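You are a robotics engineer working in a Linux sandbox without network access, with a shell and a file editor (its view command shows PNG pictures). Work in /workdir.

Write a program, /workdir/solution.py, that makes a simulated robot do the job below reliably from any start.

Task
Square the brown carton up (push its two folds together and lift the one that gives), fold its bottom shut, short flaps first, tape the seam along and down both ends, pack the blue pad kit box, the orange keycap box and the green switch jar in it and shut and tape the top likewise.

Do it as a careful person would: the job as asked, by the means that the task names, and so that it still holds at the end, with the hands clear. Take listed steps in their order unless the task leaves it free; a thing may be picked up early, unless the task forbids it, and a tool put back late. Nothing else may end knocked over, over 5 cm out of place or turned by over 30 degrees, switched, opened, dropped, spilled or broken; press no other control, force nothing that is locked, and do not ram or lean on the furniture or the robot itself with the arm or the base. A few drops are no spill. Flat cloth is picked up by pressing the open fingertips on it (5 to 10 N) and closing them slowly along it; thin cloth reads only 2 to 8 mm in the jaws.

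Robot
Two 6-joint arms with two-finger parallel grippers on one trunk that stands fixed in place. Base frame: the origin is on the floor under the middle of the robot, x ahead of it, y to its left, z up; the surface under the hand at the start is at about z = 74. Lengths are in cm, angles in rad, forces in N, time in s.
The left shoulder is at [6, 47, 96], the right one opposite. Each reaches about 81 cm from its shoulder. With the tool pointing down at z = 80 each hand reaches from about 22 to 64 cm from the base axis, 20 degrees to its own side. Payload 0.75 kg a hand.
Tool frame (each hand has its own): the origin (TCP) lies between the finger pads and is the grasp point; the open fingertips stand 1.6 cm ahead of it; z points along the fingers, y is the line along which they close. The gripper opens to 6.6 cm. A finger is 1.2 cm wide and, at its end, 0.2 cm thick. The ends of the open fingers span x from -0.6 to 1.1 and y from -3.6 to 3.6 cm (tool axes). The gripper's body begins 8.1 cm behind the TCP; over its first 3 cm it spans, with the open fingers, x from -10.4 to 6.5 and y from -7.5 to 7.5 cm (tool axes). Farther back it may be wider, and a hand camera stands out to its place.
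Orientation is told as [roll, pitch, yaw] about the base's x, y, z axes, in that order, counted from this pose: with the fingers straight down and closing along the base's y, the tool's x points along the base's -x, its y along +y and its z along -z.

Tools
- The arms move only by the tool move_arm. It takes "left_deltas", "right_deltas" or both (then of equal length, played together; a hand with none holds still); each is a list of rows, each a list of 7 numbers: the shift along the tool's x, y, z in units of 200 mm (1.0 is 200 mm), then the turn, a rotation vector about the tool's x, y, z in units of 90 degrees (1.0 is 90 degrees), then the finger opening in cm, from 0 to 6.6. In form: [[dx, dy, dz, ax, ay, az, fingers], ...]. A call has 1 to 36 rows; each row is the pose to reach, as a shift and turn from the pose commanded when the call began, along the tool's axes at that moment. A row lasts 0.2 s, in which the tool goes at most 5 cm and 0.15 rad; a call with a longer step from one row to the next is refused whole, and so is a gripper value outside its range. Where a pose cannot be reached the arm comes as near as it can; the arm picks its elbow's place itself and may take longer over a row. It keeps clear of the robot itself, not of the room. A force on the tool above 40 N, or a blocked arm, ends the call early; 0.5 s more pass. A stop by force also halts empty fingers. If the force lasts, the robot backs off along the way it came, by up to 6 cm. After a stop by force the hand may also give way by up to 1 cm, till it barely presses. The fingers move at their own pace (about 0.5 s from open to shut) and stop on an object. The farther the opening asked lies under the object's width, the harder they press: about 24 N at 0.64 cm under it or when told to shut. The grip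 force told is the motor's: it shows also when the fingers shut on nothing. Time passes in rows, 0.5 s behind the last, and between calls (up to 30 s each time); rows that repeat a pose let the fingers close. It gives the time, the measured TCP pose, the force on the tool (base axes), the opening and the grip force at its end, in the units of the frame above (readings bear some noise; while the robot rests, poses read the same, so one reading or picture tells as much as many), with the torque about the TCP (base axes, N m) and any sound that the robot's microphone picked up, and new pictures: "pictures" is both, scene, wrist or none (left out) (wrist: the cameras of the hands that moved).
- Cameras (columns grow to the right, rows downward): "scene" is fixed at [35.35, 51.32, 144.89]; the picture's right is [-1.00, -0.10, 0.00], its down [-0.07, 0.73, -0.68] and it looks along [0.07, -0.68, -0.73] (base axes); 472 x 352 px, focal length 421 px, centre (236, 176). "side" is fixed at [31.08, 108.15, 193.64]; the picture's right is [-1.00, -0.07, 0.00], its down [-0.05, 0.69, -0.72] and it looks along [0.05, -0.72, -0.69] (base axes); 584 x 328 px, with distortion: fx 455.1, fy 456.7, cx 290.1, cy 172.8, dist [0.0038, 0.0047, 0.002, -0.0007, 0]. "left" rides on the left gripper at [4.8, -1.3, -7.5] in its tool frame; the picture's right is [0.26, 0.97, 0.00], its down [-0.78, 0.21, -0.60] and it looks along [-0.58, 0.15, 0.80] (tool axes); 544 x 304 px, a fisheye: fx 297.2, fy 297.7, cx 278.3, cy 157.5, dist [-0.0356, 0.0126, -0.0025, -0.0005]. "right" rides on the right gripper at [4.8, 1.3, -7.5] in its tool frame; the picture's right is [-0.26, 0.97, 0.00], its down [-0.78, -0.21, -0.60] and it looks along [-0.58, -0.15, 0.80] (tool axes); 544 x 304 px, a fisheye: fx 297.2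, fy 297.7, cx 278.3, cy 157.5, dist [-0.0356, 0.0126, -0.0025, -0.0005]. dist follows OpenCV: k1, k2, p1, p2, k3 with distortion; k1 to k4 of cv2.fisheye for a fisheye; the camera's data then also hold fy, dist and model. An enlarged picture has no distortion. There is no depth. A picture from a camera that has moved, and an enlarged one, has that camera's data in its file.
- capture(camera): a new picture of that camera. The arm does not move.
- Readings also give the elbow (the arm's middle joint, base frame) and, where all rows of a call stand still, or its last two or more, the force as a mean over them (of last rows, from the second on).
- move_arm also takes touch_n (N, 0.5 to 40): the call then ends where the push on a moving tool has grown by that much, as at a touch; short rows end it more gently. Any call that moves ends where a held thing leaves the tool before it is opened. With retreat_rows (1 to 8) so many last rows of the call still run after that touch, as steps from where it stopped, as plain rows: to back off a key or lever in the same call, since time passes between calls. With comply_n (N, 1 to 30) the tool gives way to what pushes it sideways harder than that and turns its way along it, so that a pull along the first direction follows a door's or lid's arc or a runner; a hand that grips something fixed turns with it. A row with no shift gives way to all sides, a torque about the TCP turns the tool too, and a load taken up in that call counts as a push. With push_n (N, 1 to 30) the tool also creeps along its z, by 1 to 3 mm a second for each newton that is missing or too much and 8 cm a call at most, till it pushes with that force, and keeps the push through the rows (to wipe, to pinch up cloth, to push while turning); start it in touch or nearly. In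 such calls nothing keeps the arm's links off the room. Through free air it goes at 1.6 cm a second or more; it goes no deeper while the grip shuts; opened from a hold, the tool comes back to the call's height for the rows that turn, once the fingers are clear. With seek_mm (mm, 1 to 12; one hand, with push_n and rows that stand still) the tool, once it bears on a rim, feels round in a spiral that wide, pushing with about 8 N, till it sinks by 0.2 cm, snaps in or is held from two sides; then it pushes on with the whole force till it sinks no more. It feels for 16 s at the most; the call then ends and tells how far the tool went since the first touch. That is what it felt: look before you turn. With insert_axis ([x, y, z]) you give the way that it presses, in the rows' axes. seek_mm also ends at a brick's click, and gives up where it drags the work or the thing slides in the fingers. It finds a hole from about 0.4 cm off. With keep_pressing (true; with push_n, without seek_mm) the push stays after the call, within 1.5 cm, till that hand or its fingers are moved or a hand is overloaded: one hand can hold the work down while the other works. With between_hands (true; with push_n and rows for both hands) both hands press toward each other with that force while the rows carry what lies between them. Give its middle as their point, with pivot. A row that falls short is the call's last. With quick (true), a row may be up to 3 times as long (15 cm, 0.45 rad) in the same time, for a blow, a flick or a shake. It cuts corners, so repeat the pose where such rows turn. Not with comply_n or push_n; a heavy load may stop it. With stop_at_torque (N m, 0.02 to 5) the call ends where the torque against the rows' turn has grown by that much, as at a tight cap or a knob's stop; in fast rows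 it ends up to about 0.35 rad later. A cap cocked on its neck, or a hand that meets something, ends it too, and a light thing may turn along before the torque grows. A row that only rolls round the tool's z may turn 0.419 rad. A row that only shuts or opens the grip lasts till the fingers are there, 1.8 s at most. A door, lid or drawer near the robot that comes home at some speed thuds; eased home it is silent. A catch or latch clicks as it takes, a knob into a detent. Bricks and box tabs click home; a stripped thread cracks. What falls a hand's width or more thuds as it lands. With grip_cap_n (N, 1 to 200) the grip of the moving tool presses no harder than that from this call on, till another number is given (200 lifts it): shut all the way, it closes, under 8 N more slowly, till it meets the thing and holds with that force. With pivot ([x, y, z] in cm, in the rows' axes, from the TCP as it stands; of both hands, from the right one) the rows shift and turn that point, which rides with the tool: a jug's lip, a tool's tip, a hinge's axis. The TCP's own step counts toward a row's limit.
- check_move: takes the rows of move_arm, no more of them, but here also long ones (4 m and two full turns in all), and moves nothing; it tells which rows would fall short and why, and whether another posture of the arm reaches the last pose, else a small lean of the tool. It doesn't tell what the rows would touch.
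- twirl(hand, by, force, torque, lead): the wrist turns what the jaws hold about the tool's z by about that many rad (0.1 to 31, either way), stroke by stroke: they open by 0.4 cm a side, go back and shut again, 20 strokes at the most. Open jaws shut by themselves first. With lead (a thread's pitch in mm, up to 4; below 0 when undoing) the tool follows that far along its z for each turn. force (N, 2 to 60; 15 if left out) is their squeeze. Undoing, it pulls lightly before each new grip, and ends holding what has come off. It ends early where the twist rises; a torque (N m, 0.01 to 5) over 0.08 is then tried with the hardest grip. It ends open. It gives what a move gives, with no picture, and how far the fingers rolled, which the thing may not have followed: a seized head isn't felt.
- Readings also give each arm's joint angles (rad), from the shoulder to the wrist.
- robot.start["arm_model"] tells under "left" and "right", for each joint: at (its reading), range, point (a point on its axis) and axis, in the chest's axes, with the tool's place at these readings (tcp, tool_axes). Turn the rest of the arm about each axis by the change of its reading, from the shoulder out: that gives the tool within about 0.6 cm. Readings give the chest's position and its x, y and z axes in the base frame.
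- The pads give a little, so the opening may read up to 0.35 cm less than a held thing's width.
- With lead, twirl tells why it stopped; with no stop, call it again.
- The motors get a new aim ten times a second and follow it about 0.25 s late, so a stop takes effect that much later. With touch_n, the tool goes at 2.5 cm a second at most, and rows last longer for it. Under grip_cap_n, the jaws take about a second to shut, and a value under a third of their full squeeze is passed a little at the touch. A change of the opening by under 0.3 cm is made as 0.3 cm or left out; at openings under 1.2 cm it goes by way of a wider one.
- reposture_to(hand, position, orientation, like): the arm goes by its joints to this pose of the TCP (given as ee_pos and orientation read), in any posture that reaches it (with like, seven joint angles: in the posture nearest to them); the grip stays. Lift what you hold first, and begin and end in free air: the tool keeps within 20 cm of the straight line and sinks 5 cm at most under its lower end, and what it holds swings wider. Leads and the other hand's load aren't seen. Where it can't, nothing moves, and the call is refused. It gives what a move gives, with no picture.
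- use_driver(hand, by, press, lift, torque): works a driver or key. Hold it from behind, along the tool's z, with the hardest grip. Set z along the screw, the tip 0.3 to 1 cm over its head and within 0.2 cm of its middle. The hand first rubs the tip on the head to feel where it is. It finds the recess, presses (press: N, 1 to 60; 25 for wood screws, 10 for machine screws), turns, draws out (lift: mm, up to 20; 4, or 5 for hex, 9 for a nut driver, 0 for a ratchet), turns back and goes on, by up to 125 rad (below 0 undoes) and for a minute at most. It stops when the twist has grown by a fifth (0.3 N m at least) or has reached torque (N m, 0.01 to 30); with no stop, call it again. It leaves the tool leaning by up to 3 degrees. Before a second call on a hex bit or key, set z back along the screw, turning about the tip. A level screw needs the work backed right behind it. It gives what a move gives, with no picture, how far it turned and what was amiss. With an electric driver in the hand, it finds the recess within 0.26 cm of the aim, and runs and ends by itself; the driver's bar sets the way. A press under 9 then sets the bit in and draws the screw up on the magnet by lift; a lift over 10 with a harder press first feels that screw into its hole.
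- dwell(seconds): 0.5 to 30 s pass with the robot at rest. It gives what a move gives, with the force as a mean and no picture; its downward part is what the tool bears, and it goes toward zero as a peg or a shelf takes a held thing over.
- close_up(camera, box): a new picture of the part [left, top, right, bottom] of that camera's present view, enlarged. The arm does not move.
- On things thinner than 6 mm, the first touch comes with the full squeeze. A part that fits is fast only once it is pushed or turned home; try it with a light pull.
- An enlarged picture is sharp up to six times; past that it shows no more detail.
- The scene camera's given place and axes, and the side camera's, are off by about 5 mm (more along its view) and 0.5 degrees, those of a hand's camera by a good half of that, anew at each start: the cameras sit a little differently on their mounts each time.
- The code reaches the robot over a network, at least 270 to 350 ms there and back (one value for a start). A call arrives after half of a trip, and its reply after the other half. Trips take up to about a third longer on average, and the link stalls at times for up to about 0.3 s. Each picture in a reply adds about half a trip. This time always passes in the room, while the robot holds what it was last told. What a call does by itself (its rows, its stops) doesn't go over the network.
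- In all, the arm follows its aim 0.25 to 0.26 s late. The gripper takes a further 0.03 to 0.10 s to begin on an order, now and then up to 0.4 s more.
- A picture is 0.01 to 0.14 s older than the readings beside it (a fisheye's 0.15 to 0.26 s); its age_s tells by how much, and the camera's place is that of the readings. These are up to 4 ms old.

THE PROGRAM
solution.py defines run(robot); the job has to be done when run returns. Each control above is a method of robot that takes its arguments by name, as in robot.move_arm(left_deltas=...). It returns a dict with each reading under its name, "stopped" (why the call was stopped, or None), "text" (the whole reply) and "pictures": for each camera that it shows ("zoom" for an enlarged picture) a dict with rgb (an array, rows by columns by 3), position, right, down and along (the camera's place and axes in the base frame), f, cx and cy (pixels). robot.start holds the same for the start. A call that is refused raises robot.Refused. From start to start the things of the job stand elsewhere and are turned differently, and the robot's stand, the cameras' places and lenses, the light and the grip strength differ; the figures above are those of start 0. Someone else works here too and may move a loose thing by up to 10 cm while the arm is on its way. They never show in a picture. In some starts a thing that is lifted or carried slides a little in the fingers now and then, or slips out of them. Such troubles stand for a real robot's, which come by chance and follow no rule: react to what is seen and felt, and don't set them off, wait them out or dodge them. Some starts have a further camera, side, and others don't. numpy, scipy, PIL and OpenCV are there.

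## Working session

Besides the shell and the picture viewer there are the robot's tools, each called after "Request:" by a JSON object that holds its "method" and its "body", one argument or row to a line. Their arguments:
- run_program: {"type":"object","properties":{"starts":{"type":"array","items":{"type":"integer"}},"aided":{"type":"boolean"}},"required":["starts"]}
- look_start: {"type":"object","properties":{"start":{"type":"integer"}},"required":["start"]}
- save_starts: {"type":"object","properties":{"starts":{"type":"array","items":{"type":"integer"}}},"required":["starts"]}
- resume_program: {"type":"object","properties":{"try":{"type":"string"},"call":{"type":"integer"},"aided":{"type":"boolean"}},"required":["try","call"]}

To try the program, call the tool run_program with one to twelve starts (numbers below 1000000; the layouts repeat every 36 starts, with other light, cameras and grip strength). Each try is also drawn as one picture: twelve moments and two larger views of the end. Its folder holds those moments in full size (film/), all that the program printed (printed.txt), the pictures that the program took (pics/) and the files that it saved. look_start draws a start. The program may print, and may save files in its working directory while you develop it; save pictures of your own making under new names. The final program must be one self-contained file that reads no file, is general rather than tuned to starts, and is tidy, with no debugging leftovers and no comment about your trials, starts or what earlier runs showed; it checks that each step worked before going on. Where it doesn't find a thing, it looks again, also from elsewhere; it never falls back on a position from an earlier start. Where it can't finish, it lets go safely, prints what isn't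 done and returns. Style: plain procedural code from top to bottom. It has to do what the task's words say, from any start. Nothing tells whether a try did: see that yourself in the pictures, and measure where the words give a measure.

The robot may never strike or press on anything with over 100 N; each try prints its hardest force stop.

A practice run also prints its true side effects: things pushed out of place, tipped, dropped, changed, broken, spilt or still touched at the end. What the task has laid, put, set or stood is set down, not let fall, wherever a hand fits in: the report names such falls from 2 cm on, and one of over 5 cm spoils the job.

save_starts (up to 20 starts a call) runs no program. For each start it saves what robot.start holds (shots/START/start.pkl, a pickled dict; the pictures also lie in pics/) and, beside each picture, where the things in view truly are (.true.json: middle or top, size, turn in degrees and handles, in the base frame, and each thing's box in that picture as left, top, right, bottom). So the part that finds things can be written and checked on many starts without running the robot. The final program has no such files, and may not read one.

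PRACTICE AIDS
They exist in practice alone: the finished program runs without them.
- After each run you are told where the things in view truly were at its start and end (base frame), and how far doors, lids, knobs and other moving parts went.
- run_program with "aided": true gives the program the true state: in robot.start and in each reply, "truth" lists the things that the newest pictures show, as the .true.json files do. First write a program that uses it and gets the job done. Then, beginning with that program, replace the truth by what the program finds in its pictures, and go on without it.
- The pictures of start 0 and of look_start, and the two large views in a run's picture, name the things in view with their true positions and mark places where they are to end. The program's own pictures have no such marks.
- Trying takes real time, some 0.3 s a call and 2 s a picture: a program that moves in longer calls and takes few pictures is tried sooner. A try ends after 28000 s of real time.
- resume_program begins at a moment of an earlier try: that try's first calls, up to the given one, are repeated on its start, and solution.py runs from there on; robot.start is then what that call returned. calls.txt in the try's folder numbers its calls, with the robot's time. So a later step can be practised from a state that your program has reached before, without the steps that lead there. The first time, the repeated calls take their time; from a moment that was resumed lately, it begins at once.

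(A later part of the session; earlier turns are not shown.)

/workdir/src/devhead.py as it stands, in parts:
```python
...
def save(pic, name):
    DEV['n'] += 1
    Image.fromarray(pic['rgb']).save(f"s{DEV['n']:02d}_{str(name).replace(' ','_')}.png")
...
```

```bash
cd /workdir && cat src/b_find.py
```

```text
# ---------------------------------------------------------------- finding things

BROWN = ['brown'] * 12


def calibrated(view):
    return corrected(view, view['error'])


def edginess(view, parts, colours):
    """How much of the parts' contours lies on edges of the picture."""
    off, sure = match_edges(view, contours(view, parts), colours, 4)
    return 10 * grain(view, parts) * np.sum(sure * np.exp(-(off / 2.5) ** 2) - 0.12)


def agreement(views, parts, colours):
    """How well the parts explain the pictures: by the area of their colour that they cover and by their edges."""
    return sum(np.sum(((2 * v[colours[0]] - 1) * v['clear'])[cover(v, parts) > 0]) * grain(v, parts) ** 2 + edginess(v, parts, colours) for v in views)


def best_fit(views, model, colours, fits):
    return max(fits, key=lambda found: agreement(list(map(corrected, views, found[2])), model(found[0]), colours))


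def best_place(views, parts, colour, reach):
    """How well the parts cover patches of this colour in all views, at their best shift over the table by up to reach cm; and that shift."""
    z, n, scores = np.vstack(parts)[:, 2].mean(), int(2 * reach), 0
    for view in views:
        shadows = [2 * on_plane(view, project(view, part), z)[:, :2].clip(-99, 149) for part in parts]
        low = np.floor(np.vstack(shadows).min(0)) - 4
        size = (np.vstack(shadows).max(0) - low + 5).astype(int)
        inside = np.zeros(size[::-1], np.float32)
        for shadow in shadows:
            cv2.fillConvexPoly(inside, cv2.convexHull(np.round(shadow - low).astype(np.int32)), 1)
        cells = np.stack(np.meshgrid(*((low[k] + np.arange(-n, size[k] + n)) / 2 for k in (0, 1)), z), -1)[:, :, 0]
        shows = sample((2 * view[colour] - 1) * view['clear'], project(view, cells))
        scores += cv2.matchTemplate(shows, 1.7 * inside - 0.7 * cv2.dilate(inside, np.ones((7, 7))), cv2.TM_CCORR)
    return scores.max(), (vec(*np.unravel_index(scores.argmax(), scores.shape)[::-1]) - n) / 2


def locate(views, model, colours, guesses, spread, search, tries=1):
    """Fits the model from the most promising guesses; gives the best fit."""
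    placed = [(*best_place(list(map(calibrated, views)), model(x), colours[0], search), x) for x in guesses]
    starts = [np.r_[x[:2] + shift, x[2:]] for _, shift, x in sorted(placed, key=lambda p: -p[0])[:tries]]
    return best_fit(views, model, colours, [fit(views, model, colours, x, spread, min(search, 5)) for x in starts])


def learn(views, errors):
    """Keeps what a good fit has shown of the errors of the hands' cameras."""
    for view, error in zip(views, errors):
        name = view['name']
        if name in HANDS:
            known = S['doubt'][name][0] < 2
            S['error'][name] = (S['error'][name] + (0.3 if known else 1) * (error - S['error'][name])) * vec(1, 1, 1, 0, 0, 0)
            S['doubt'][name] = vec(1.3, 1.3, 1.3, 0.4, 0.4, 0.4)


def see_tube(views, c, yaws, search):
    fits = [locate(views, lying, BROWN, [np.r_[c[:2], yaw, angle] for yaw in yaws], vec(8, 8, 12, 25), search) for angle in (2, 15, 30, 45, 65, 90, 110)]
    return best_fit(views, lying, BROWN, fits)


def flap_angle(views, x, k):
    """The angle at which flap k best explains the pictures: by its free edge, by its outline, and by being bright where it faces up."""
    angles = np.arange(-60, 140 if k < 6 else 96, 3.0)
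    others = [part for i, part in enumerate(standing(x)) if i != k and not (k > 5 and i in (4, 5) and x[i] > 60)]
    flaps = np.array([standing(np.r_[x[:k], angle, x[k + 1:]])[k] for angle in angles])[:, :, None, None]
    hinge, side, length, thick = flaps[:, 0], *(flaps[:, i] - flaps[:, 0] for i in (4, 2, 1))
    grid = hinge + thick / 2 + np.linspace(0.06, 0.94, 12)[:, None, None] * side + vec(0.15, 0.35, 0.55, 0.75, 0.9, 1)[:, None] * length
    score = np.zeros(len(angles))
    for view in views:
        pixels, rays = project(view, grid), grid - view['place']
        seen = (sample(view['clear'], pixels) > 0.9) & ~hidden(view, grid, others)
        facing = np.sum(thick * rays, -1) / np.linalg.norm(rays, axis=-1) / BOARD
        brown, lit = sample(view['brown'], pixels), ramp(sample(view['light'], pixels), -0.75, -0.45)
        shade = abs(lit - ramp(-np.sign(facing) * thick[..., 2] / BOARD, 0.1, 0.45))
        face = np.where(sample(cover(view, others), pixels), 0.4 * (brown - 1), 2 * brown - 1) - 0.6 * shade * brown
        across = (pixels[:, -1, -1] - pixels[:, 0, -1])[:, None, None, ::-1] * (1, -1)
        line = np.log(sample(view['rgb'], pixels[:, :, -1:] + across / np.linalg.norm(across, axis=-1, keepdims=True) * np.arange(-3, 4)[:, None]) + 8)
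        step = np.linalg.norm(line[:, :, 2:] - line[:, :, :-2], axis=-1) * vec(0.6, 0.9, 1, 0.9, 0.6)
        score += np.sum((face * seen * abs(facing))[..., :-1], (1, 2)) * 0.4 + np.sum((ramp(step.max(-1), 0.04, 0.3) - 0.35) * seen[..., -1], 1)
    return angles[score.argmax()]


def see_standing(views, c, f, flaps, below, search):
    """The standing carton with the angles of its upper flaps; the short ones only while the long ones leave them in sight."""
    guesses = [np.r_[c[:2], heading(f) + yaw, 90 + shear, flaps, below] for yaw in range(-21, 22, 7) for shear in (0, -9)]
    loose = min(flaps) < 90
    x, share, errors = locate(views, standing, BROWN, guesses, np.r_[5, 5, 10, 5, [4 * loose] * 4, 0], search)
    for _ in range(3 * loose):
        before = x.copy()
        for k in (6, 7, 4, 5):
            if k > 5 or max(x[6:8]) < 25:
                x[k] = flap_angle(list(map(corrected, views, errors)), x, k)
        changed = abs(x - before).max() > 8
        x, share, errors = fit(views, standing, BROWN, x, vec(5, 5, 10, 5, 2, 2, 2, 2, 0), 0, errors, 2 * (changed or share < 0.6))
        if not changed:
            break
    return x, share, errors


def shows_inside(views, c, f, name):
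    """Whether a thing's colour shows in the open carton, more vividly than shaded card does."""
    l = np.cross(UP, f)
    floor, mouth = (block(at(c, TABLE + z) - LENGTH / 2 * f - WIDTH / 2 * l, LENGTH * f, WIDTH * l, height * UP) for z, height in ((1, 6), (WALL, 0.5)))
    areas = [np.sum((v[name.split()[0]] > 0.6) * (abs(cv2.blur(v['a'], (3, 3)) - 0.08) > 0.34) * cover(v, [floor]) * cover(v, [mouth]) * v['clear'])
             * grain(v, [floor]) ** 2 for v in views]
    log('     inside', name[:4], np.array(areas))  #dev
    return max(areas) > 3


def onto_carton(view, carton):
    """A close view of the shut carton, corrected by the carton's edges."""
    view = view | dict(doubt=vec(4, 4, 4, 1, 1, 1))
    starts = [view['error'] + vec(x, y, 0, 0, 0, 0) for x in (-5, 0, 5) for y in (-8, -4, 0, 4, 8)]
    fits = [fit([view], lambda x: carton, BROWN, np.zeros(1), np.zeros(1), 0, start) for start in starts]
    return corrected(view, best_fit([view], lambda x: carton, BROWN, fits)[2][0])


def tape_marks(views, x):
    """How clearly tape shows, in the best view, at stations down the far end, along the seam and down the near end."""
    parts, f, l = standing(x), way(x[2]), way(x[2] + 90)
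    top, end, wall = at(x, np.vstack(parts)[:, 2].max()), (LENGTH / 2 + BOARD + 0.1) * f, way(x[2] + x[3])
    down = np.arange(1.3, 4.4, 1)[:, None] * UP
    across = vec(-4.6, -4, -3.4, -1.6, -1.2, -0.8, 0.8, 1.2, 1.6, 3.4, 4, 4.6)[:, None]
    marks = []
    for stations, side in ((top + end - down, wall), (top + np.linspace(10.2, -10.2, 25)[:, None] * f, l), (top - end - down, wall)):
        grid, best = stations[:, None] + across * side, np.zeros(len(stations))
        for view in views:
            pixels = project(view, grid)
            seen = np.all((sample(view['seen'], pixels) > 0.9) & ~hidden(view, grid, parts), 1)
            tints = sample(cv2.blur(np.dstack([view[k] for k in ('light', 'a', 'b')]), (5, 5)), pixels).reshape(-1, 4, 3, 3).mean(2)
            for level in np.moveaxis(tints @ vec((1, 2, 0), (0, 1, 1)).T, -1, 0):
                best = np.maximum(best, seen * np.minimum(level[:, 1] - level[:, 0], level[:, 2] - level[:, 3]))
        marks.append(best)
    return marks


def patches(view, colour, z, smallest, largest):
    """The places, at this height, of the patches of a colour whose area lies between these bounds."""
    view = calibrated(view)
    outlines = [on_plane(view, blob[:, 0].astype(float), z)[:, :2].astype(np.float32) for blob in blobs(view[colour] * view['seen'])]
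    spots = [vec(*cv2.minAreaRect(c)[0]) for c in outlines if smallest < cv2.contourArea(c) < largest]
    return [p for p in spots if 15 < p[0] < 75 and abs(p[1]) < 75]


def filled(views, parts, colour):
    """How much of the parts is in sight, in square cm, and the share of it that has their colour."""
    weights = [cover(v, parts) * v['clear'] * grain(v, parts) ** 2 for v in views]
    area = sum(w.sum() for w in weights)
    return area, sum((w * v[colour]).sum() for w, v in zip(weights, views)) / (area + 1e-6)


def item_model(size):
    length, width, height = size
    if length == width:
        return lambda x: [drum(at(x, TABLE + height - LID / 2), LID * UP, width / 2)]
    return lambda x: [block(at(x, TABLE) - (length * way(x[2]) + width * way(x[2] + 90)) / 2, length * way(x[2]), width * way(x[2] + 90), height * UP)]


def see_item(view, name, spots, yaws, sizes, search):
    """The best fit of a thing near one of these spots: its place, direction and size as it lies; None if there is no good one."""
    colour, fits = name.split()[0], []
    for size in sizes:
        model, boxy = item_model(size), size[0] > size[1]
        for p in spots:
            guesses = [np.r_[p[:2], yaw] for yaw in (yaws if boxy else [0])]
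            x, share, errors = locate([view], model, [colour], guesses, vec(20, 20, 20 * boxy), search)
            seen = [corrected(view, errors[0])]
            area, full = filled(seen, model(x), colour)
            log('     item', name[:4], size, x, round(share, 2), round(area), round(full, 2), round(agreement(seen, model(x), [colour]))) if DEV.get('v') else None  #dev
            if share > 0.5 and full > 0.55 and area > 0.3 * size[0] * size[1]:
                fits.append((share * area * full, at(x, TABLE), way(x[2]), size))
    return max(fits, key=lambda f: f[0])[1:] if fits else None


def spot_item(view, name):
    length, width, height = ITEMS[name]
    spots = [p for p in patches(view, name.split()[0], TABLE + height * 0.8, 0.3 * length * width, 3 * length * width) if p[1] > -25]
    sizes = [(length, width, height)] + [(length, height, width)] * (length > width)
    return see_item(view, name, spots, range(0, 180, 15), sizes, 2)


def lying_gun(x):
    """The tape gun's handle and the upper face of its roll."""
    r = turn(UP, x[2])
    face = at(x, TABLE + 5.2) + r @ GUN_ROLL
    return [block(at(x, TABLE + 1.2) + r @ vec(-15.3, -2.75, 0), *(r * vec(12.7, 2.05, 3.3)).T), drum(face, 0.1 * UP, 5.45), drum(face + 0.1 * UP, 0.1 * UP, 3.9)]


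def see_gun(view, guesses, search, close=False):
    """The lying gun's place and direction; from close by, by its handle alone."""
    def model(x):
        return lying_gun(x)[:1 if close else 3]

    x, share, errors = locate([view], model, ['red'] if close else ['gun'] * 3, guesses, vec(20, 20, 20), search, 2)
    area, full = filled([corrected(view, errors[0])], lying_gun(x)[:1], 'red')
    log('     gun', x, round(share, 2), round(area), round(full, 2)) if DEV.get('v') else None  #dev
    return (at(x, TABLE), way(x[2])) if share > 0.4 and full > 0.7 and area > 12 else None


def spot_gun(view):
    spots = patches(view, 'red', TABLE + 5, 15, 120)
    guesses = [np.r_[p, yaw] for p in spots for yaw in range(-180, 180, 10)]
    return see_gun(view, guesses, 9) if guesses else None


def bare_table(views):
    """A map, two cells to the cm, of where some view shows nothing but the table's top for a cm around."""
    cells = np.stack(np.meshgrid(np.arange(200) / 2, np.arange(300) / 2 - 75, TABLE, indexing='ij'), -1)[:, :, 0]
    bare = np.zeros((200, 300), np.uint8)
    for view in map(calibrated, views):
        rough = cv2.morphologyEx(view['light'], cv2.MORPH_GRADIENT, np.ones((3, 3)))
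        plain = view['seen'] * (np.hypot(view['a'], view['b']) < 0.11) * (view['light'] > -0.65) * (rough < 0.12)
        bare |= cv2.erode((sample(cv2.erode(plain.astype(np.float32), np.ones((2, 2))), project(view, cells)) > 0.9).astype(np.uint8), np.ones((3, 3)))
    return cv2.morphologyEx(bare, cv2.MORPH_OPEN, np.ones((3, 3)))


def table_edge(bare):
    return np.percentile(np.argmax(np.r_[bare[24:80, 50:230], np.ones((1, 180))], 0), 15) / 2 + 11.3


def held_gun(roller, r):
    """The roller, the run of tape up to the roll, the roll and the side plate."""
    def slab(corners, z0, z1):
        return roller + np.array([vec(x, y, z) - GUN_ROLLER for x, y in corners for z in (z0, z1)]) @ r.T

    return [drum(roller, 4.9 * r[:, 2], 1.1), slab([(13.1, -5.5), (13.2, -5.5), (8.3, 3.5), (8.4, 3.5)], -2.4, 2.4),
            drum(roller + r @ (GUN_ROLL - GUN_ROLLER), 4.8 * r[:, 2], 5.45),
            slab([(-3.8, -3.1), (-3.8, 2.5), (6.7, 2.5), (14.4, -4.7), (14, -5.6)], -2.85, -2.55),
            drum(roller + r @ (GUN_ROLL - GUN_ROLLER), 4.95 * r[:, 2], 3.9), slab([(x, y) for x in (-15.3, -2.6) for y in (-2.75, -0.7)], -1.65, 1.65)]


def onto_seam(view, c, f, top):
    """The view from just above the shut carton, corrected by the carton's edges and by its seam, bare or taped."""
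    l, middle = np.cross(UP, f), at(c, top)
    box = [block(middle - LENGTH / 2 * f - 7.85 * l, LENGTH * f, 15.7 * l, -WALL * UP)]
    view = corrected(view, fit([view | dict(doubt=vec(2.5, 2.5, 2.5, 0.3, 0.3, 0.2))], lambda x: box, BROWN, np.zeros(1), np.zeros(1))[2][0])
    near, far, a = np.meshgrid(np.arange(-2.5, 2.5, 0.05), np.arange(-2.5, 2.5, 0.1), np.arange(-10, 10, 0.4))
    line = middle + a[..., None] * f + (near + (far - near) * (a + 10) / 20)[..., None] * l
    groove = ramp(cv2.morphologyEx(view['light'], cv2.MORPH_BLACKHAT, np.ones((13, 13))), 0.04, 0.6) * view['seen']
    score = sample(groove, project(view, line)) - 0.004 * (near ** 2 + far ** 2)
    for side in (-l, l):
        inner, outer = (project(view, line + k * side) for k in (2.25, 2.55))
        score += 0.5 * ramp(sample(view['b'], inner) - sample(view['b'], outer), 0.04, 0.3) * sample(view['clear'], inner) * sample(view['clear'], outer)
    best = np.unravel_index(score.sum(2).argmax(), score.shape[:2])
    m = turn(UP, -np.degrees((far[best][0] - near[best][0]) / 20))
    return view | dict(place=middle + m @ (view['place'] - middle - (near[best][0] + far[best][0]) / 2 * l), axes=m @ view['axes'],
                       error=np.zeros(6), doubt=np.zeros(6), clear=view['seen'])


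def swung(roller, r, f, x):
    """The held gun's roller and axes after a shift and after turns about the grip, sideways and along the seam."""
    l, grip = np.cross(UP, f), roller + r @ (GUN_GRIP - GUN_ROLLER)
    m = turn(f, x[3]) @ turn(l, x[4])
    return grip + m @ (roller - grip) + x[0] * f + x[1] * l + x[2] * UP, m @ r


def edge_maps(view):
    """For each of eight directions, how sharply the picture changes along it."""
    gx, gy = (cv2.Sobel(np.log(view['rgb'] + 30), cv2.CV_32F, k, 1 - k) for k in (1, 0))
    return np.array([ramp(np.linalg.norm(gx * cos(a) + gy * sin(a), axis=2), 0.15, 1) - 0.2 for a in np.arange(8) * 22.5]) * view['clear']


def slide(maps, layers, pixels, reach):
    """The sum of these layers of the maps at these pixels, for every second shift by up to reach pixels."""
    down, right = np.mgrid[-reach:reach + 1:2, -reach:reach + 1:2][..., None] + pixels.T[::-1, None, None].astype(int)
    return maps[layers, down.clip(0, maps.shape[1] - 1), right.clip(0, maps.shape[2] - 1)].sum(2)


def onto_side(view, carton):
    """The view of the carton's left side, corrected by the carton's edges; and the share of them that was found."""
    view = view | dict(doubt=vec(4, 4, 4, 1.3, 0.7, 0.7), clear=view['seen'])
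    edges, wall, flap = ['any'] * 12, carton[2], carton[6]
    hinge = flap[1] + np.linspace(0.1, 0.9, 20)[:, None] * (flap[5] - flap[1])

    def merit(found):
        v = corrected(view, found[2][0])
        above, below = (project(v, hinge + 0.9 * unit(side)) for side in (flap[3] - flap[1], wall[1] - wall[3]))
        shade = ramp(sample(v['light'], above) - sample(v['light'], below), 0, 0.3) * sample(v['brown'], above) * sample(v['seen'], below)
        return (1 + found[1]) * edginess(v, carton, edges) + 60 * shade.mean()

    def settled(start):
        return fit([view], lambda x: carton, edges, np.zeros(1), np.zeros(1), 0, start, 1.6)

    best = max((settled(view['error'] + vec(x, y, 0, 0, 0, 0)) for x in (-4, 0, 4) for y in range(-8, 9, 2)), key=merit)
    _, share, errors = max([best] + [settled(best[2][0] + np.r_[0, 0, 0, 1.5 * way(a)]) for a in range(0, 360, 60)], key=merit)
    return corrected(view, errors[0]) | dict(error=np.zeros(6), doubt=np.zeros(6)), share


def see_from_side(view, roller, r, f):
    """Where the held gun is, by a view of its side; it may have swung in the fingers."""
    def model(x):
        return held_gun(*swung(roller, r, f, x))

    colours, edges, red, starts = ['any'] * 4 + ['red'] * 2, edge_maps(view), (view['red'] - 0.3) * view['clear'], []
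    for x in [vec(0, 0, 0, swing, lean) for swing in range(-16, 17, 4) for lean in np.arange(-10, 10.1, 2.5)]:
        parts = model(x)
        points, spots = contours(view, parts), 4 * np.argwhere(cover(view, parts[4:], 0.25) > cover(view, parts[3:4], 0.25))[:, ::-1] + 1
        scores = slide(edges, np.round(heading(points['normal'].T) / 22.5).astype(int) % 8, points['pixels'], 40) + 0.3 * slide(red[None], 0, spots, 40)
        shift = 2 * vec(*np.unravel_index(scores.argmax(), scores.shape)[::-1]) - 40
        x[:3] = np.array([f, np.cross(UP, f), UP]) @ view['axes'][:, :2] @ shift * grain(view, parts)
        starts.append((scores.max(), x))
    fits = [fit([view], model, colours, x, vec(0.7, 1.2, 0.7, 4, 3), 0, None, 0.8) for _, x in sorted(starts, key=lambda start: -start[0])[:4]]
    x, share, _ = max(fits, key=lambda found: edginess(view, model(found[0]), colours))
    return swung(roller, r, f, x), share


def see_from_front(view, roller, r, f, swings):
    """Where the held gun is, by a view along the seam; it may have swung sideways in the fingers by these angles."""
    def model(x):
        return held_gun(*swung(roller, r, f, x))[:4]

    colours = ['tape'] * 4
    x = max((vec(0, 0, h, swing, 0) for swing in swings for h in (-0.5, 0, 0.5)), key=lambda x: agreement([view], model(x), colours))
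    x, share, _ = fit([view], model, colours, x, vec(0.4, 1, 0.6, 3, 1.5), 0, None, 0.9)
    return swung(roller, r, f, x), share
```

```bash
cd /workdir && cat src/b_vision.py
```

```text
# ---------------------------------------------------------------- pictures

BLUR = 0.5
FINGER = np.array([(x, y, z) for z, xs, ys in ((1.8, (-0.4, 1.2), (-0.25, 0.5)), (-5.4, (-2.9, 3.4), (0.3, 3.6))) for x in xs for y in ys])


def ramp(x, zero, one):
    return np.clip((x - zero) / (one - zero), 0, 1)


def project(view, points):
    local = (points - view['place']) @ view['axes']
    return view['centre'] + view['f'] * local[..., :2] / np.maximum(local[..., 2:], 0.5)


def on_plane(view, pixels, z):
    rays = np.concatenate([(pixels - view['centre']) / view['f'], np.ones_like(pixels[..., :1])], -1) @ view['axes'].T
    return view['place'] + rays * (z - view['place'][2]) / np.minimum(rays[..., 2:], -0.02)


def sample(image, pixels):
    if not pixels.size:
        return np.zeros(pixels.shape[:-1] + image.shape[2:])
    flat = np.clip(pixels, -9, 9999).reshape(-1, 2).astype(np.float32)
    rows = np.resize(flat, (len(flat) // 1000 + 1, 1000, 2))
    values = cv2.remap(image, rows, None, cv2.INTER_LINEAR).reshape(-1, *image.shape[2:])
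    return values[:len(flat)].reshape(*pixels.shape[:-1], *image.shape[2:])


def cover(view, parts, scale=1.0):
    """The mask of these convex parts in the view."""
    mask = np.zeros(np.round(np.array(view['seen'].shape) * scale).astype(int), np.uint8)
    for part in parts:
        cv2.fillConvexPoly(mask, cv2.convexHull(np.round(16 * (scale * (project(view, part) + 0.5) - 0.5)).astype(np.int32)), 1, shift=4)
    return mask


def grain(view, parts):
    """The size of a pixel on these parts."""
    return np.linalg.norm(np.vstack(parts).mean(0) - view['place']) / view['f']


def blobs(shows):
    mask = cv2.morphologyEx((shows > 0.5).astype(np.uint8), cv2.MORPH_CLOSE, np.ones((5, 5)))
    return cv2.findContours(mask, cv2.RETR_EXTERNAL, cv2.CHAIN_APPROX_SIMPLE)[0]


def solid(shows):
    """A colour's map with the print inside its patches filled in."""
    shows = shows.astype(np.float32)
    for blob in blobs(shows):
        cv2.fillConvexPoly(shows, cv2.convexHull(blob), 1)
    return shows


def make_view(name, reply):
    """A picture without distortion, its camera, and for each colour a map of where it shows."""
    picture = reply['pictures'][name]
    rgb, f, centre = picture['rgb'].astype(np.float32), picture['f'], vec(picture['cx'], picture['cy']) - 0.5
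    seen = np.ones(rgb.shape[:2], np.float32)
    view = dict(name=name, place=vec(*picture['position']), axes=np.column_stack([picture[k] for k in ('right', 'down', 'along')]), f=f)
    if picture.get('model') == 'fisheye':
        lens = np.array([[f, 0, centre[0]], [0, picture['fy'], centre[1]], [0, 0, 1]])
        centre = vec(360, 200)
        maps = cv2.fisheye.initUndistortRectifyMap(lens, vec(*picture['dist']), np.eye(3), np.array([[f, 0, 360], [0, f, 200], [0, 0, 1.0]]), (720, 400), cv2.CV_32FC1)
        rgb, seen = cv2.remap(rgb, *maps, cv2.INTER_CUBIC, borderMode=cv2.BORDER_REPLICATE).clip(0, 255), cv2.remap(seen, *maps, cv2.INTER_NEAREST)
    view.update(centre=centre, seen=seen, pivot=view['place'], tool=view['axes'], error=S['error'][name], doubt=S['doubt'][name])
    if name in HANDS:
        p, r = reading(reply, name)
        view.update(pivot=p, tool=r)
        seen[cover(view, [p + ((FINGER + (0, reply[name + '_opening'] / 2, 0)) * (1, side, 1)) @ r.T for side in (-1, 1)]) > 0] = 0
    logs = np.log(cv2.GaussianBlur(rgb, (0, 0), 0.8) + 4)
    light, a, b = logs.mean(2), logs[..., 0] - logs[..., 1], logs[..., 1] - logs[..., 2]
    grey = (seen > 0) & (light > 4.7) & (np.hypot(a, b - 0.05) < 0.18) & (rgb.max(2) < 252)
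    if grey.sum() > S['white'].get(name, (0,))[0]:
        S['white'][name] = (grey.sum(), np.median(a[grey]), np.median(b[grey]), np.median(light[grey]))
    _, a0, b0, light0 = S['white'].get(name, (0, 0, 0.05, 5.3))
    a, b, light = a - a0, b - b0, light - light0
    dark = cv2.morphologyEx(((light < -1.05) & (abs(cv2.blur(a, (3, 3))) < 0.13)).astype(np.uint8), cv2.MORPH_OPEN, np.ones((3, 3)))
    red, amber = ramp(a - b, 0.2, 0.4) * ramp(a, 0.3, 0.45), ramp(a, 0.26, 0.34) * ramp(b - a, 0.1, 0.2) * ramp(b, 0.45, 0.6)
    view.update(rgb=cv2.GaussianBlur(rgb, (0, 0), 0.6), light=light, a=a, b=b, clear=seen * (1 - dark), red=red, gun=np.maximum(red, amber),
                tape=np.maximum(ramp(light, -0.8, -1.2), ramp(a, 0.36, 0.48)), any=np.ones_like(a),
                brown=ramp(a, 0.09, 0.18) * ramp(b, 0.1, 0.22) * ramp(a, 0.52, 0.42) * (1 - dark),
                orange=solid(seen * ramp(a, 0.22, 0.32) * ramp(1.2 * a - b, -0.04, 0.03) * ramp(b - 0.45 * a, 0, 0.06)),
                blue=solid(seen * ramp(a, -0.12, -0.26) * ramp(b, 0.02, -0.08)), green=ramp(a, -0.15, -0.3) * ramp(b, 0.1, 0.25))
    return view


def look(*cameras):
    return [make_view(name, S['reply'] | {'pictures': S['robot'].capture(camera=name)['pictures']}) for name in cameras]


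def corrected(view, error):
    """The view with its camera turned about the hand, or itself, and shifted."""
    m = view['tool'] @ Rot.from_rotvec(np.radians(error[:3])).as_matrix() @ view['tool'].T
    return view | dict(axes=m @ view['axes'], place=view['pivot'] + m @ (view['place'] - view['pivot']) + error[3:])


# ---------------------------------------------------------------- fitting a model's edges to pictures

def block(origin, *sides):
    return origin + np.array([(i, j, k) for i in (0, 1) for j in (0, 1) for k in (0, 1)]) @ np.array(sides)


def drum(centre, axis, radius):
    ring = axes(axis, vec(0.6, 0.5, 0.62)) @ np.array([way(a) for a in range(0, 360, 18)]).T
    return np.vstack([centre + radius * ring.T + side * axis / 2 for side in (-1, 1)])


def hidden(view, points, parts, owner=-1):
    """Which points lie behind a part other than their own."""
    rays, behind = points - view['place'], False
    for k, part in enumerate(parts):
        planes = ConvexHull(part).equations
        slope, room = rays @ planes[:, :3].T, -planes[:, :3] @ view['place'] - planes[:, 3]
        reach = room / np.where(abs(slope) < 1e-9, 1e-9, slope)
        enter, leave = np.where(slope < 0, reach, 0).max(-1), np.where(slope >= 0, reach, 9).min(-1)
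        behind |= (owner != k) & (enter < leave) & (enter < 1 - 0.1 / np.linalg.norm(rays, axis=-1))
    return behind


def contours(view, parts, spacing=5):
    """Points on the parts' visible contours: as blends of two corners, with their outward normal, and whether they are on the whole's outline."""
    corners, starts = np.vstack(parts), np.cumsum([0] + [len(part) for part in parts])
    pixels, sides = project(view, corners), []
    for k in range(len(parts)):
        hull = starts[k] + cv2.convexHull(pixels[starts[k]:starts[k + 1]].astype(np.float32), returnPoints=False).ravel()
        sides += [(i, j, k) for i, j in zip(hull, np.roll(hull, -1))]
    sides = np.array(sides)
    spans = pixels[sides[:, 1]] - pixels[sides[:, 0]]
    counts = np.minimum(np.linalg.norm(spans, axis=1) / spacing + 0.6, 60).astype(int)
    side = np.repeat(np.arange(len(sides)), counts)
    t = ((np.arange(len(side)) - (np.cumsum(counts) - counts)[side] + 0.5) / counts[side])[:, None]
    ends, owner, normal = sides[side, :2], sides[side, 2], spans[side, ::-1] * (1, -1) / np.linalg.norm(spans[side], axis=1, keepdims=True)
    spots = corners[ends[:, 0]] * (1 - t) + corners[ends[:, 1]] * t
    points = project(view, spots)
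    keep = (sample(view['clear'], points) > 0.9) & ~hidden(view, spots, parts, owner)
    mask = cover(view, parts)
    outer = sample(mask, points + 2.5 * normal) + sample(mask, points + 5 * normal) == 0
    return dict(ends=ends[keep], t=t[keep], owner=owner[keep], normal=normal[keep], outer=outer[keep], pixels=points[keep])


def match_edges(view, points, colours, reach):
    """For each contour point the best edge along its normal: how far off it is and how sure."""
    steps = np.arange(-reach - 3, reach + 4)
    lines = points['pixels'][:, None] + steps[:, None] * points['normal'][:, None]
    rgb, clear, own = sample(view['rgb'], lines), sample(view['clear'], lines), np.zeros(lines.shape[:2])
    for colour in set(colours):
        mine = np.array(colours)[points['owner']] == colour
        own[mine] = sample(view[colour], lines[mine])
    change = np.linalg.norm(rgb[:, 4:-2] - rgb[:, 2:-4], axis=2)
    sharp = ramp(change / (rgb.mean((1, 2))[:, None] + 30), 0.04, 0.3)
    peak = (change >= np.roll(change, 1, 1)) & (change >= np.roll(change, -1, 1))
    fitting = np.where((points['outer'] & (np.array(colours)[points['owner']] != 'any'))[:, None], ramp(own[:, :-6] - own[:, 6:], 0.1, 0.7), 0.6 * own[:, :-6] * own[:, 6:])
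    sure = sharp * peak * fitting * clear[:, :-6] * clear[:, 6:]
    sure[:, [0, -1]] = 0
    n, best = np.arange(len(sure)), np.argmax(sure * np.exp(-0.7 * (steps[3:-3] / reach) ** 2), axis=1).clip(1, 2 * reach - 1)
    before, top, after = (change[n, best + k] for k in (-1, 0, 1))
    return steps[3:-3][best] + BLUR + ((after - before) / (4 * top - 2 * before - 2 * after + 1e-6)).clip(-0.5, 0.5), sure[n, best]


def best_shift(view, parts, colour, reach):
    """The shift in the picture, by up to reach cm, at which the parts best cover a patch of this colour; and how well they do."""
    inside = cover(view, parts, 0.25).astype(np.float32)
    rim = cv2.dilate(inside, np.ones((7, 7))) - inside
    x, y, w, h = cv2.boundingRect((inside + rim).astype(np.uint8))
    if not w:
        return np.zeros(2), 0.0
    shows = cv2.resize((2 * view[colour] - 1) * view['clear'], inside.shape[::-1], interpolation=cv2.INTER_AREA)
    n = int(reach / grain(view, parts) / 4)
    scores = cv2.matchTemplate(np.pad(shows, n)[y:y + h + 2 * n, x:x + w + 2 * n], (inside - 0.7 * rim)[y:y + h, x:x + w], cv2.TM_CCORR)
    spot = np.unravel_index(scores.argmax(), scores.shape)
    return 4.0 * (vec(*spot[::-1]) - n), scores.max() * (4 * grain(view, parts)) ** 2


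def solve(views, model, state, prior, spread, targets):
    """Least squares over the model's values and each camera's error, so that the contour points come onto their targets."""
    free, n = np.flatnonzero(spread > 0), len(state) - 6 * len(views)

    def residuals(x):
        state[free] = x
        corners, out = np.vstack(model(state[:n])), [(x - prior[free]) / spread[free]]
        for k, (view, (points, goal, weight)) in enumerate(zip(views, targets)):
            moved = corners[points['ends'][:, 0]] * (1 - points['t']) + corners[points['ends'][:, 1]] * points['t']
            miss = np.sum((project(corrected(view, state[n + 6 * k:n + 6 * k + 6]), moved) - goal) * points['normal'], 1)
            out.append(miss * weight)
        return np.concatenate(out)

    state[free] = least_squares(residuals, state[free], x_scale=spread[free], max_nfev=3).x


def fit(views, model, colours, guess, spread, search=0, errors=None, capture=2.0):
    """Moves the model until its contours lie on the pictures' edges. Gives its values, the share of its outline that was found, and the cameras' errors."""
    n = len(guess)
    prior = np.concatenate([guess] + [view['error'] for view in views])
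    spread = np.concatenate([spread] + [view['doubt'] for view in views])
    state = prior.copy() if errors is None else np.concatenate([guess, np.ravel(errors)])
    widest = min(capture / min(grain(view, model(guess)) for view in views), 48)
    for reach in [0] * bool(search) + [r for r in (48, 34, 22, 14, 9, 6) if r < 1.2 * widest] + [4, 3]:
        parts, targets, found, total = model(state[:n]), [], 0, 1e-6
        for view, error in zip(views, state[n:].reshape(-1, 6)):
            view = corrected(view, error)
            points = contours(view, parts)
            if reach:
                off, sure = match_edges(view, points, colours, reach)
                goal, weight = points['pixels'] + off[:, None] * points['normal'], np.sqrt(sure / (1 + (2.5 * off / reach) ** 2)) / (0.6 * reach)
                hits = (sure > 0.2) * (abs(off) < max(1.6, 0.15 / grain(view, parts)))
                found, total = found + np.sum(hits * points['outer']), total + np.sum(points['outer'])
            else:
                shift, score = best_shift(view, parts, colours[0], search)
                goal, weight = points['pixels'] + shift, points['outer'] * (score > 0) / 20
            targets.append((points, goal, weight))
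        solve(views, model, state, prior, spread, targets)
    return state[:n], found / total, state[n:].reshape(-1, 6)


# ---------------------------------------------------------------- the carton

def carton_parts(c, u, w, angle, flaps):
    """Walls and flaps of the carton about its middle; the flaps at its +w end, short ones first, have these angles, those at the other end the last one."""
    n = np.cross(w, u)
    slant = WIDTH * (cos(angle) * u + sin(angle) * n)
    a = c - (LENGTH * u + slant) / 2
    sides = [(a + slant, -slant), (a + LENGTH * u, slant), (a + LENGTH * u + slant, -LENGTH * u), (a, LENGTH * u)]
    walls, upper, lower = [], [], []
    for k, (start, side) in enumerate(sides):
        out, half = unit(np.cross(side, w)), WALL / 2 - BOARD * (k < 2)
        walls.append(block(start - half * w, side, 2 * half * w, BOARD * out))
        start, side = start + 0.3 * unit(side), side - 0.6 * unit(side)
        for parts, end, bend in ((upper, w, flaps[k]), (lower, -w, flaps[4])):
            parts.append(block(start + half * end, side, (FLAP - 0.1 * (k < 2)) * (cos(bend) * end - sin(bend) * out), BOARD * (cos(bend) * out + sin(bend) * end)))
    return walls + upper + lower


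def lying(x):
    """The tube on its front wall: that wall's middle, its direction, and the angle at the left fold."""
    u = way(x[2])
    return carton_parts(at(x, TABLE + BOARD) + WIDTH / 2 * (cos(x[3]) * u + sin(x[3]) * UP), u, np.cross(u, UP), x[3], np.zeros(5))


def standing(x):
    """The carton on end: middle, seam direction, shear, angles of the near, far, left and right flap, and of those below."""
    rise = FLAP if x[8] < 45 else BOARD
    return carton_parts(at(x, TABLE + rise + WALL / 2), way(x[2]), UP, x[3], x[4:])
```

```bash
cd /workdir && for p in 066_start115:535 069_start120:1203 074_start146:480 074_start147:1983 074_start150:412 074_start153:303 082_start169:586; do r=${p%:*}; c=${p#*:}; echo "## $r"; grep -B4 -A6 "STOPPED $c " runs/$r/log.txt | grep -v "TEXT.*left the" | sed -E 's/ +/ /g; s/array//g' | cut -c1-130; done; grep -n "gun" src/b_truth.py | head -20
```

```text
## 066_start115
 near0 e=[-0.7 0.1 -0.5] F=[-5. 10. -6.] roller [-11.9 -16.3 -4. 51.1 32.5]
 near e=[-0.4 0.2 0.5] F=[-2. -1. 3.] roller [ -7.5 -17.1 -3.7 61. 50.1]
== taped call 530 t=763
 STOPPED 535 stopped in row 2 (right hand): the held thing left the tool; the commanded pose is now the measured one
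 #32 gun (([ 38.4, -56.4]), -10) err [-14.3 -1.3] 90
 #33 standing [29.4 2.5 -2. 86. 88.1 90.9 49.2 52.8] share 0.72
 err [ 0. -0.4 0.3 -6.2 -0.6 0.6 -3.9 -0.1] w [-0. -0. -1.]
closed: t=804 c=[29.4 2.8 86.6] az=178 w=[-0. -0. -1.] baB=53 frB=53 leB=90 leW=88 riB=89 
missing ['seam']
== closed call 554 t=804
## 069_start120
 on e=[ 0.3 -0.3 2.8] F=[7. 4. 8.] roller [10.9 1. 1. -5.6 14.6] box [0.6 0.4 0.3]
== taped call 1198 t=2144
 TEXT 1199 heard: snap
 STOPPED 1203 stopped in row 2 (right hand): the held thing left the tool; the commanded pose is now the measured one
 #80 gun (([ 48.6, -53. ]), 10) err [14.9 -1.6] -65
 #81 standing [ 32.5 -5.3 -16.5 87.5 89.9 89.5 87.4 81.2] share 0.81
 err [-0.4 -0.1 -0.2 -5.1 -0.1 -0.5 -2.9 -8.8] w [-0. -0. -1.]
 marks 0.74 18 20 20 20 | 82 79 79 79 78 79 77 73 71 70 67 64 61 57 53 48 42 34 55 80 80 79 80 80 | 0 0 1 0
closed: t=2196 c=[32.9 -5.2 86.6] az=164 w=[-0. -0. -1.] baB=90 frB=90 leB=90 leW=87 riB=90 
missing ['near end']
## 074_start146
 TEXT 474 heard: snap
== taped call 475 t=755
 TEXT 480 heard: thud
 STOPPED 480 stopped in row 3 (right hand): the held thing left the tool; the commanded pose is now the measured one
 #28 gun (([ 39. , -56.9]), -9) err [ 6.5 -8. ] 9
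 #29 standing [35.4 -5. -9.7 87.8 90. 90. 90. 90. ] share 0.89
 err [-0.5 0.1 0.1 -4.7 0. 0. -0.3 -0.2] w [-0. -0. -1.]
 marks 0.76 28 28 29 29 | 90 87 85 85 85 84 83 82 80 78 76 75 73 70 66 62 58 70 84 83 83 83 82 81 | 64 55 48 48
closed: t=810 c=[36. -5.1 86.6] az=170 w=[-0. -0. -1.] baB=90 frB=90 leB=90 leW=88 riB=90 
missing []
## 074_start147
 #115 gun (([ 41. , -57.3]), -26) err [-0.3 0.8] 1
 #116 gun (([ 40.3, -58.2]), -25) err [-1. -0.1] 2
 #117 gun (([ 41. , -57.7]), -26) err [-0.3 0.4] 1
 STOPPED 1983 stopped in row 7 (right hand): the held thing left the tool; the commanded pose is now the measured one
 gun up r p=[ 36. -57.4 85.2] err=[ 0. -0. -0.] F=[-1. 0. 1.] o=5.0 g=0.0
 #118 gun (([ 40.5, -57.5]), -25) err [-0.2 1.1] 1
 #119 gun (([ 39.8, -58.7]), -24) err [-0.9 -0.1] 2
 #120 gun (([ 40.6, -58.4]), -25) err [-0.1 0.2] 1
 gun up r p=[ 38.8 -59.8 93.9] err=[-0.4 -0. -0.7] F=[ 3. -0. -7.] o=2.16 g=32.7
 LIMIT 2013 right [5] [ 39.1 -59.7 97.6] [-0.35, 0.03, 1.82, -0.04, 1.3, -3.0] 41.6
## 074_start150
 TEXT 406 heard: rip
== taped call 408 t=656
 TEXT 409 heard: snap
 STOPPED 412 stopped in row 3 (right hand): the held thing left the tool; the commanded pose is now the measured one
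 #24 gun (([ 48.7, -42.3]), -10) err [14.5 -9.2] -18
 #25 standing [ 35.3 -1.5 -13.5 89.3 90. 90. 90. 90. ] share 0.67
 err [-0.5 -0. -0.2 -1.1 0. 0. -0.3 -0.3] w [-0. -0. -1.]
 marks 0.63 21 24 26 26 | 77 77 76 76 77 77 78 74 70 68 65 62 59 56 51 46 41 56 74 75 74 74 74 75 | 82 83 86 83
closed: t=698 c=[35.8 -1.5 86.6] az=167 w=[-0. -0. -1.] baB=90 frB=90 leB=90 leW=90 riB=90 
missing []
## 074_start153
 #17 gun (([ 47.2, -52.7]), -14) err [0.1 0. ] 0
 #18 gun (([ 48.6, -53.2]), -15) err [ 1.5 -0.5] -1
 #19 gun (([ 48.7, -53.4]), -14) err [ 1.6 -0.7] 0
 STOPPED 303 stopped in row 7 (right hand): the held thing left the tool; the commanded pose is now the measured one
 gun up r p=[ 42.5 -53.7 85.2] err=[0. 0. 0.] F=[-0. -1. 0.] o=4.97 g=0.0
 #20 gun (([ 45.5, -53.7]), -15) err [0.1 0.5] 1
 #21 gun (([ 45.2, -54.1]), -16) err [-0.2 0.1] 0
 #22 gun (([ 46.9, -54.8]), -16) err [ 1.5 -0.6] 0
 LIMIT 332 right [5] [ 44.6 -55.9 93.6] [-0.21, 0.19, 1.74, -0.04, 1.21, -3.0] 43.4
 LIMIT 333 right [5] [ 44.6 -55.9 94.6] [-0.21, 0.18, 1.72, -0.04, 1.24, -3.0] 43.8
## 082_start169
 #34 gun (([ 55.1, -52.8]), 11) err [-0.3 0.1] -1
 #35 gun (([ 55.7, -52.4]), 9) err [0.3 0.5] -3
 #36 gun (([ 55.6, -52.9]), 9) err [ 0.2 -0. ] -3
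 STOPPED 586 stopped in row 15 (right hand): the held thing left the tool; the commanded pose is now the measured one
 gun up r p=[ 55.3 -54.5 94.5] err=[0. 0. 0.] F=[ 2. -1. 0.] o=4.99 g=0.0
 #39 gun (([ 42.4, -58.9]), -11) err [-0.3 -0.5] -17
 #40 gun None [42.7, -58.4, 78.9]
 #43 gun (([ 42.3, -58.9]), -11) err [-0.4 -0.5] -17
 #44 gun None [42.7, -58.4, 78.9]
 #47 gun (([ 42.4, -58.9]), -11) err [-0.3 -0.5] -17
83:    pickle.dump(dict(name=name, pics=pics, truth=T, pose={h: pose(h) for h in HANDS}, aim=dict(S['aim']), gun=S.get('gun'), edge=S.get('edge'), call=S['robot'].n,
111:def told_gun(seen):
112:    t = (things(('right', 'side')) or DEV['T']).get('red tape gun')
113:    log(f"  #{DEV['d']} gun", seen and (seen[0][:2], round(heading(seen[1]))), *(['err', (seen[0] - t['centre'])[:2], round(wrap(heading(seen[1]) - t['yaw']))] if t and seen else [t and t['centre']]))
122:def gun_truth(top):
123:    T = things(); g = T['red tape gun']; c, u, n, w = box_truth(T); f = way(-14 + wrap(heading(u) + 14, 180)); l = np.cross(UP, f)
133:    log(f"  #{DEV['d']} {name} {est} share {share:.2f}", *(['err', est - gun_truth(top)] if S.get('aided') else []))
137:def gun_note(name, c, f, top):
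139:    log(f"  {name} e={e} F={np.round(S['reply']['right_ft_force'])}", *(['roller', gun_truth(top), 'box', box_off(c, f)] if S.get('aided') else []))
152:def gun_state(name):
153:    g = things(('right', 'side', 'scene')).get('red tape gun'); p, r = pose('right')
```

```bash
cd /workdir && ls runs/083_start176/*.png | tail -6; python3 - <<'E'
from PIL import Image
import glob
fs=sorted(glob.glob('/workdir/runs/083_start176/s*.png'))[-6:]
ims=[Image.open(f).resize((440,280)) for f in fs]
m=Image.new('RGB',(1320,560))
for i,im in enumerate(ims): m.paste(im,((i%3)*440,(i//3)*280))
m.save('v/m.png'); print(fs)
E
```

```text
runs/083_start176/film.png
runs/083_start176/s01_closed.png
runs/083_start176/s02_closed.png
runs/083_start176/s03_closed.png
['/workdir/runs/083_start176/s01_closed.png', '/workdir/runs/083_start176/s02_closed.png', '/workdir/runs/083_start176/s03_closed.png']
```

```bash
cd /workdir && grep -hE "squeeze|turned|down" runs/083*/log.txt runs/082*/log.txt | grep -vE "^  down l.*o=[45]\.[1-8].*g=[1-9][0-9]" | grep -E "^(turned|squeeze|down):|turned [lr]" | sed -E 's/ +/ /g; s/(ba|fr|le|ri)[BTW]=-?[0-9]+ //g; s/\[ /[/g; s/\.([] ])/\1/g' | awk '/^squeeze/{printf "\n"} /^squeeze:/{next} /turned [lr]/{match($0,/err=[^]]*\] F=[^]]*\]/); printf "%s %s ", $2, substr($0,RSTART,RLENGTH); next} {match($0,/c=.*/); printf "| %s ", substr($0,RSTART,RLENGTH)}'; echo; grep -h "squeeze [lr]" runs/083*/log.txt | sed -E 's/ +/ /g; s/\[ /[/g; s/\.([] ])/\1/g; s/p=[^]]*\]//; s/o=.*//' | paste - -
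```

```text
l err=[2.7 1.9 0.6] F=[6 9 5] r err=[0.8 -1.2 -0.8] F=[-7 -14 3] | c=[38 -2.9 82.8] az=-176 w=[0 -0 1]  | c=[38.2 -2.9 79.2] az=-178 w=[-0 -0 1]  
l err=[1.9 1.9 -0.1] F=[-1 11 3] r err=[1.3 -1.6 -0.2] F=[-5 -15 7] | c=[37.4 -1.6 83 ] az=152 w=[-0.1 0 1 ]  | c=[37.3 -1.2 79.2] az=149 w=[-0 -0 1]  
l err=[1.3 1.1 -0.3] F=[3 7 0] r err=[0.6 -0.6 -0.1] F=[-4 -9 6] | c=[37.1 -2.7 83.7] az=171 w=[0 -0.1 1 ]  | c=[37.3 -2.7 79.7] az=170 w=[-0 -0.1 1 ]  
l err=[2.5 1.9 -0.5] F=[4 10 1] r err=[0.5 -0.9 0 ] F=[-6 -14 7] | c=[35.9 -0.8 83.6] az=147 w=[0 -0.2 1 ]  | c=[36.1 -1.1 80 ] az=149 w=[-0.1 -0.1 1 ]  
l err=[2.5 2 -0.4] F=[5 11 0] r err=[0.8 -0.9 -0.1] F=[-7 -16 7] | c=[36.3 -0.7 83.6] az=146 w=[-0 -0.1 1 ]  | c=[36.3 -0.8 79.8] az=147 w=[-0 -0.1 1 ]  
l err=[1.5 1.4 -0.5] F=[5 7 2] r err=[1.1 -0.8 0.2] F=[-4 -12 6] | c=[37.6 -2.3 84.2] az=163 w=[0.1 -0.1 1 ]  | c=[37.8 -2.4 80 ] az=163 w=[-0 -0.1 1 ]  
l err=[1.2 1.1 -0.1] F=[-6 11 5] r err=[1.4 -1.7 -0.6] F=[-4 -12 6] | c=[38.8 -2.8 82.6] az=164 w=[0 0 1]  | c=[38.9 -2.5 79.2] az=163 w=[-0 -0 1]  
l err=[2 1.7 0.1] F=[4 11 2] r err=[1.3 -1.1 -0.2] F=[-5 -14 6] | c=[36.2 -2.2 83.7] az=166 w=[-0 -0 1]  | c=[36.3 -2.3 79.5] az=166 w=[-0 -0 1]  
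l err=[1.3 0.6 0.1] F=[3 5 3] r err=[0.3 -0.6 -0.4] F=[-4 -9 6] | c=[31.9 -1.3 86.3] az=146 w=[1 -0.2 0.1]  | c=[32.3 -1.3 85.4] az=72 w=[1 -0.2 -0 ]  
l err=[2.1 2 0 ] F=[4 12 4] r err=[1.2 -1.5 -0.5] F=[-4 -15 6] | c=[33.8 -1.9 81.6] az=166 w=[-0 -0 1]  | c=[33.7 -1.9 79.2] az=166 w=[-0 -0 1]  
l err=[1.1 1.2 -0.3] F=[3 4 2] r err=[0.6 -0.7 -0.1] F=[-4 -8 6] | c=[36.7 -2.6 83.3] az=170 w=[0.1 -0 1 ]  | c=[37 -2.7 79.5] az=169 w=[-0 -0 1]  
l err=[1.6 1.1 0.2] F=[5 6 3] r err=[-0 -0.4 -0.2] F=[-5 -9 6] | c=[35 -2.3 84.6] az=168 w=[0.6 -0.1 0.8]  | c=[35.1 -2.4 79.6] az=167 w=[0 -0 1]  
l err=[1.2 1.1 -0.3] F=[-7 11 4] r err=[0.9 -1 0.3] F=[-4 -11 6] | c=[40.1 -2.7 83.3] az=166 w=[0 -0 1]  | c=[40.3 -2.5 79.3] az=165 w=[-0 -0 1]  
l err=[1.6 1.5 -0.4] F=[4 8 2] r err=[1.2 -1 -0.1] F=[-3 -12 6] | c=[35.2 -2 82.6] az=165 w=[0 -0 1]  | c=[35.3 -2.1 79.2] az=164 w=[-0 -0 1]  
l err=[2.3 2 -0.2] F=[5 9 1] r err=[0.7 -0.9 0 ] F=[-4 -12 6] | c=[36.6 -1.1 83.5] az=147 w=[0 -0.1 1 ]  | c=[36.9 -1.1 79.8] az=148 w=[-0 -0.1 1 ]  
l err=[0.9 0.7 0.1] F=[2 2 4] r err=[0.4 -0.6 -0.6] F=[-3 -8 6] | c=[34.7 -2.4 80.3] az=167 w=[-0.1 0 1 ]  | c=[34.7 -2.1 79.2] az=166 w=[-0 -0 1]  
l err=[2.2 1.6 0.4] F=[-5 12 5] r err=[0.5 -1 -0.7] F=[-6 -13 5] | c=[39.5 -2.7 82.4] az=171 w=[0 -0 1]  | c=[39.7 -2.5 79.2] az=168 w=[-0 -0 1]  
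l err=[1.3 1.3 -0.4] F=[-9 9 3] r err=[0.8 -1 -0.2] F=[-5 -10 6] | c=[45.4 -1.8 84.4] az=152 w=[0 -0 1]  | c=[45.6 -1.7 79.2] az=153 w=[-0 -0 1]  
l err=[2.8 2 0.4] F=[6 11 4] r err=[0.5 -1 -0.8] F=[-8 -16 4] | c=[35 -2.3 82.5] az=168 w=[0 0 1]  | c=[35.3 -2.2 79.2] az=168 w=[-0 -0 1]  
l err=[1.9 1.6 0.4] F=[-3 11 6] r err=[0.4 -1 -0.6] F=[-5 -11 3] | c=[39.6 -2.9 85 ] az=-175 w=[-0 -0 1]  | c=[39.8 -2.8 80.6] az=-176 w=[-0 -0 1]  
l err=[2.6 1.8 0 ] F=[6 7 2] r err=[0.6 -0.6 0.1] F=[-4 -10 7] | c=[37.1 -1.5 84.7] az=151 w=[-0.5 0.2 0.8]  | c=[36.5 -1.3 80.1] az=147 w=[-0 0 1]  
l err=[2 1.7 0 ] F=[3 10 4] r err=[1.2 -1.3 -0.7] F=[-4 -14 4] | c=[40.1 -2.8 82.7] az=-160 w=[0.2 -0 1 ]  | c=[40.6 -2.9 79.2] az=-164 w=[-0 -0 1]  
 squeeze l  err=[2.1 1.5 0 ] F=[-6 16 7] 	 squeeze r  err=[0.8 -1.1 -0.3] F=[-6 -16 2] 
 squeeze l  err=[1.4 1.5 0.1] F=[-6 14 4] 	 squeeze r  err=[0.9 -1.2 0.2] F=[-8 -15 7] 
 squeeze l  err=[1.3 1.1 -0 ] F=[-4 13 6] 	 squeeze r  err=[0.5 -0.6 0 ] F=[-7 -13 8] 
 squeeze l  err=[1.5 1.1 -0.1] F=[-6 15 7] 	 squeeze r  err=[0.5 -0.9 0 ] F=[-7 -14 7] 
 squeeze l  err=[1.3 1.1 -0.1] F=[-5 12 5] 	 squeeze r  err=[0.1 -0.5 -0.3] F=[-6 -12 -3] 
 squeeze l  err=[1.2 1 -0.1] F=[-5 12 6] 	 squeeze r  err=[0.4 -0.5 0.1] F=[-5 -11 -2] 
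 squeeze l  err=[1.6 1.4 -0.1] F=[-5 13 5] 	 squeeze r  err=[0.9 -1.1 -0.1] F=[-7 -13 9] 
 squeeze l  err=[2.1 1.5 0.4] F=[-6 18 6] 	 squeeze r  err=[1.1 -1.3 -0.1] F=[-7 -18 9] 
 squeeze l  err=[1.1 0.8 0 ] F=[-6 12 6] 	 squeeze r  err=[0.3 -0.6 -0.1] F=[-6 -11 5] 
 squeeze l  err=[2 2 -0.1] F=[-6 21 7] 	 squeeze r  err=[1 -1.4 -0 ] F=[-9 -20 2] 
 squeeze l  err=[1.2 1.1 -0 ] F=[-6 15 7] 	 squeeze r  err=[0.7 -0.8 0 ] F=[-6 -13 9] 
 squeeze l  err=[1.1 0.9 0 ] F=[-7 14 7] 	 squeeze r  err=[0.5 -0.9 -0.2] F=[-7 -13 8] 
```

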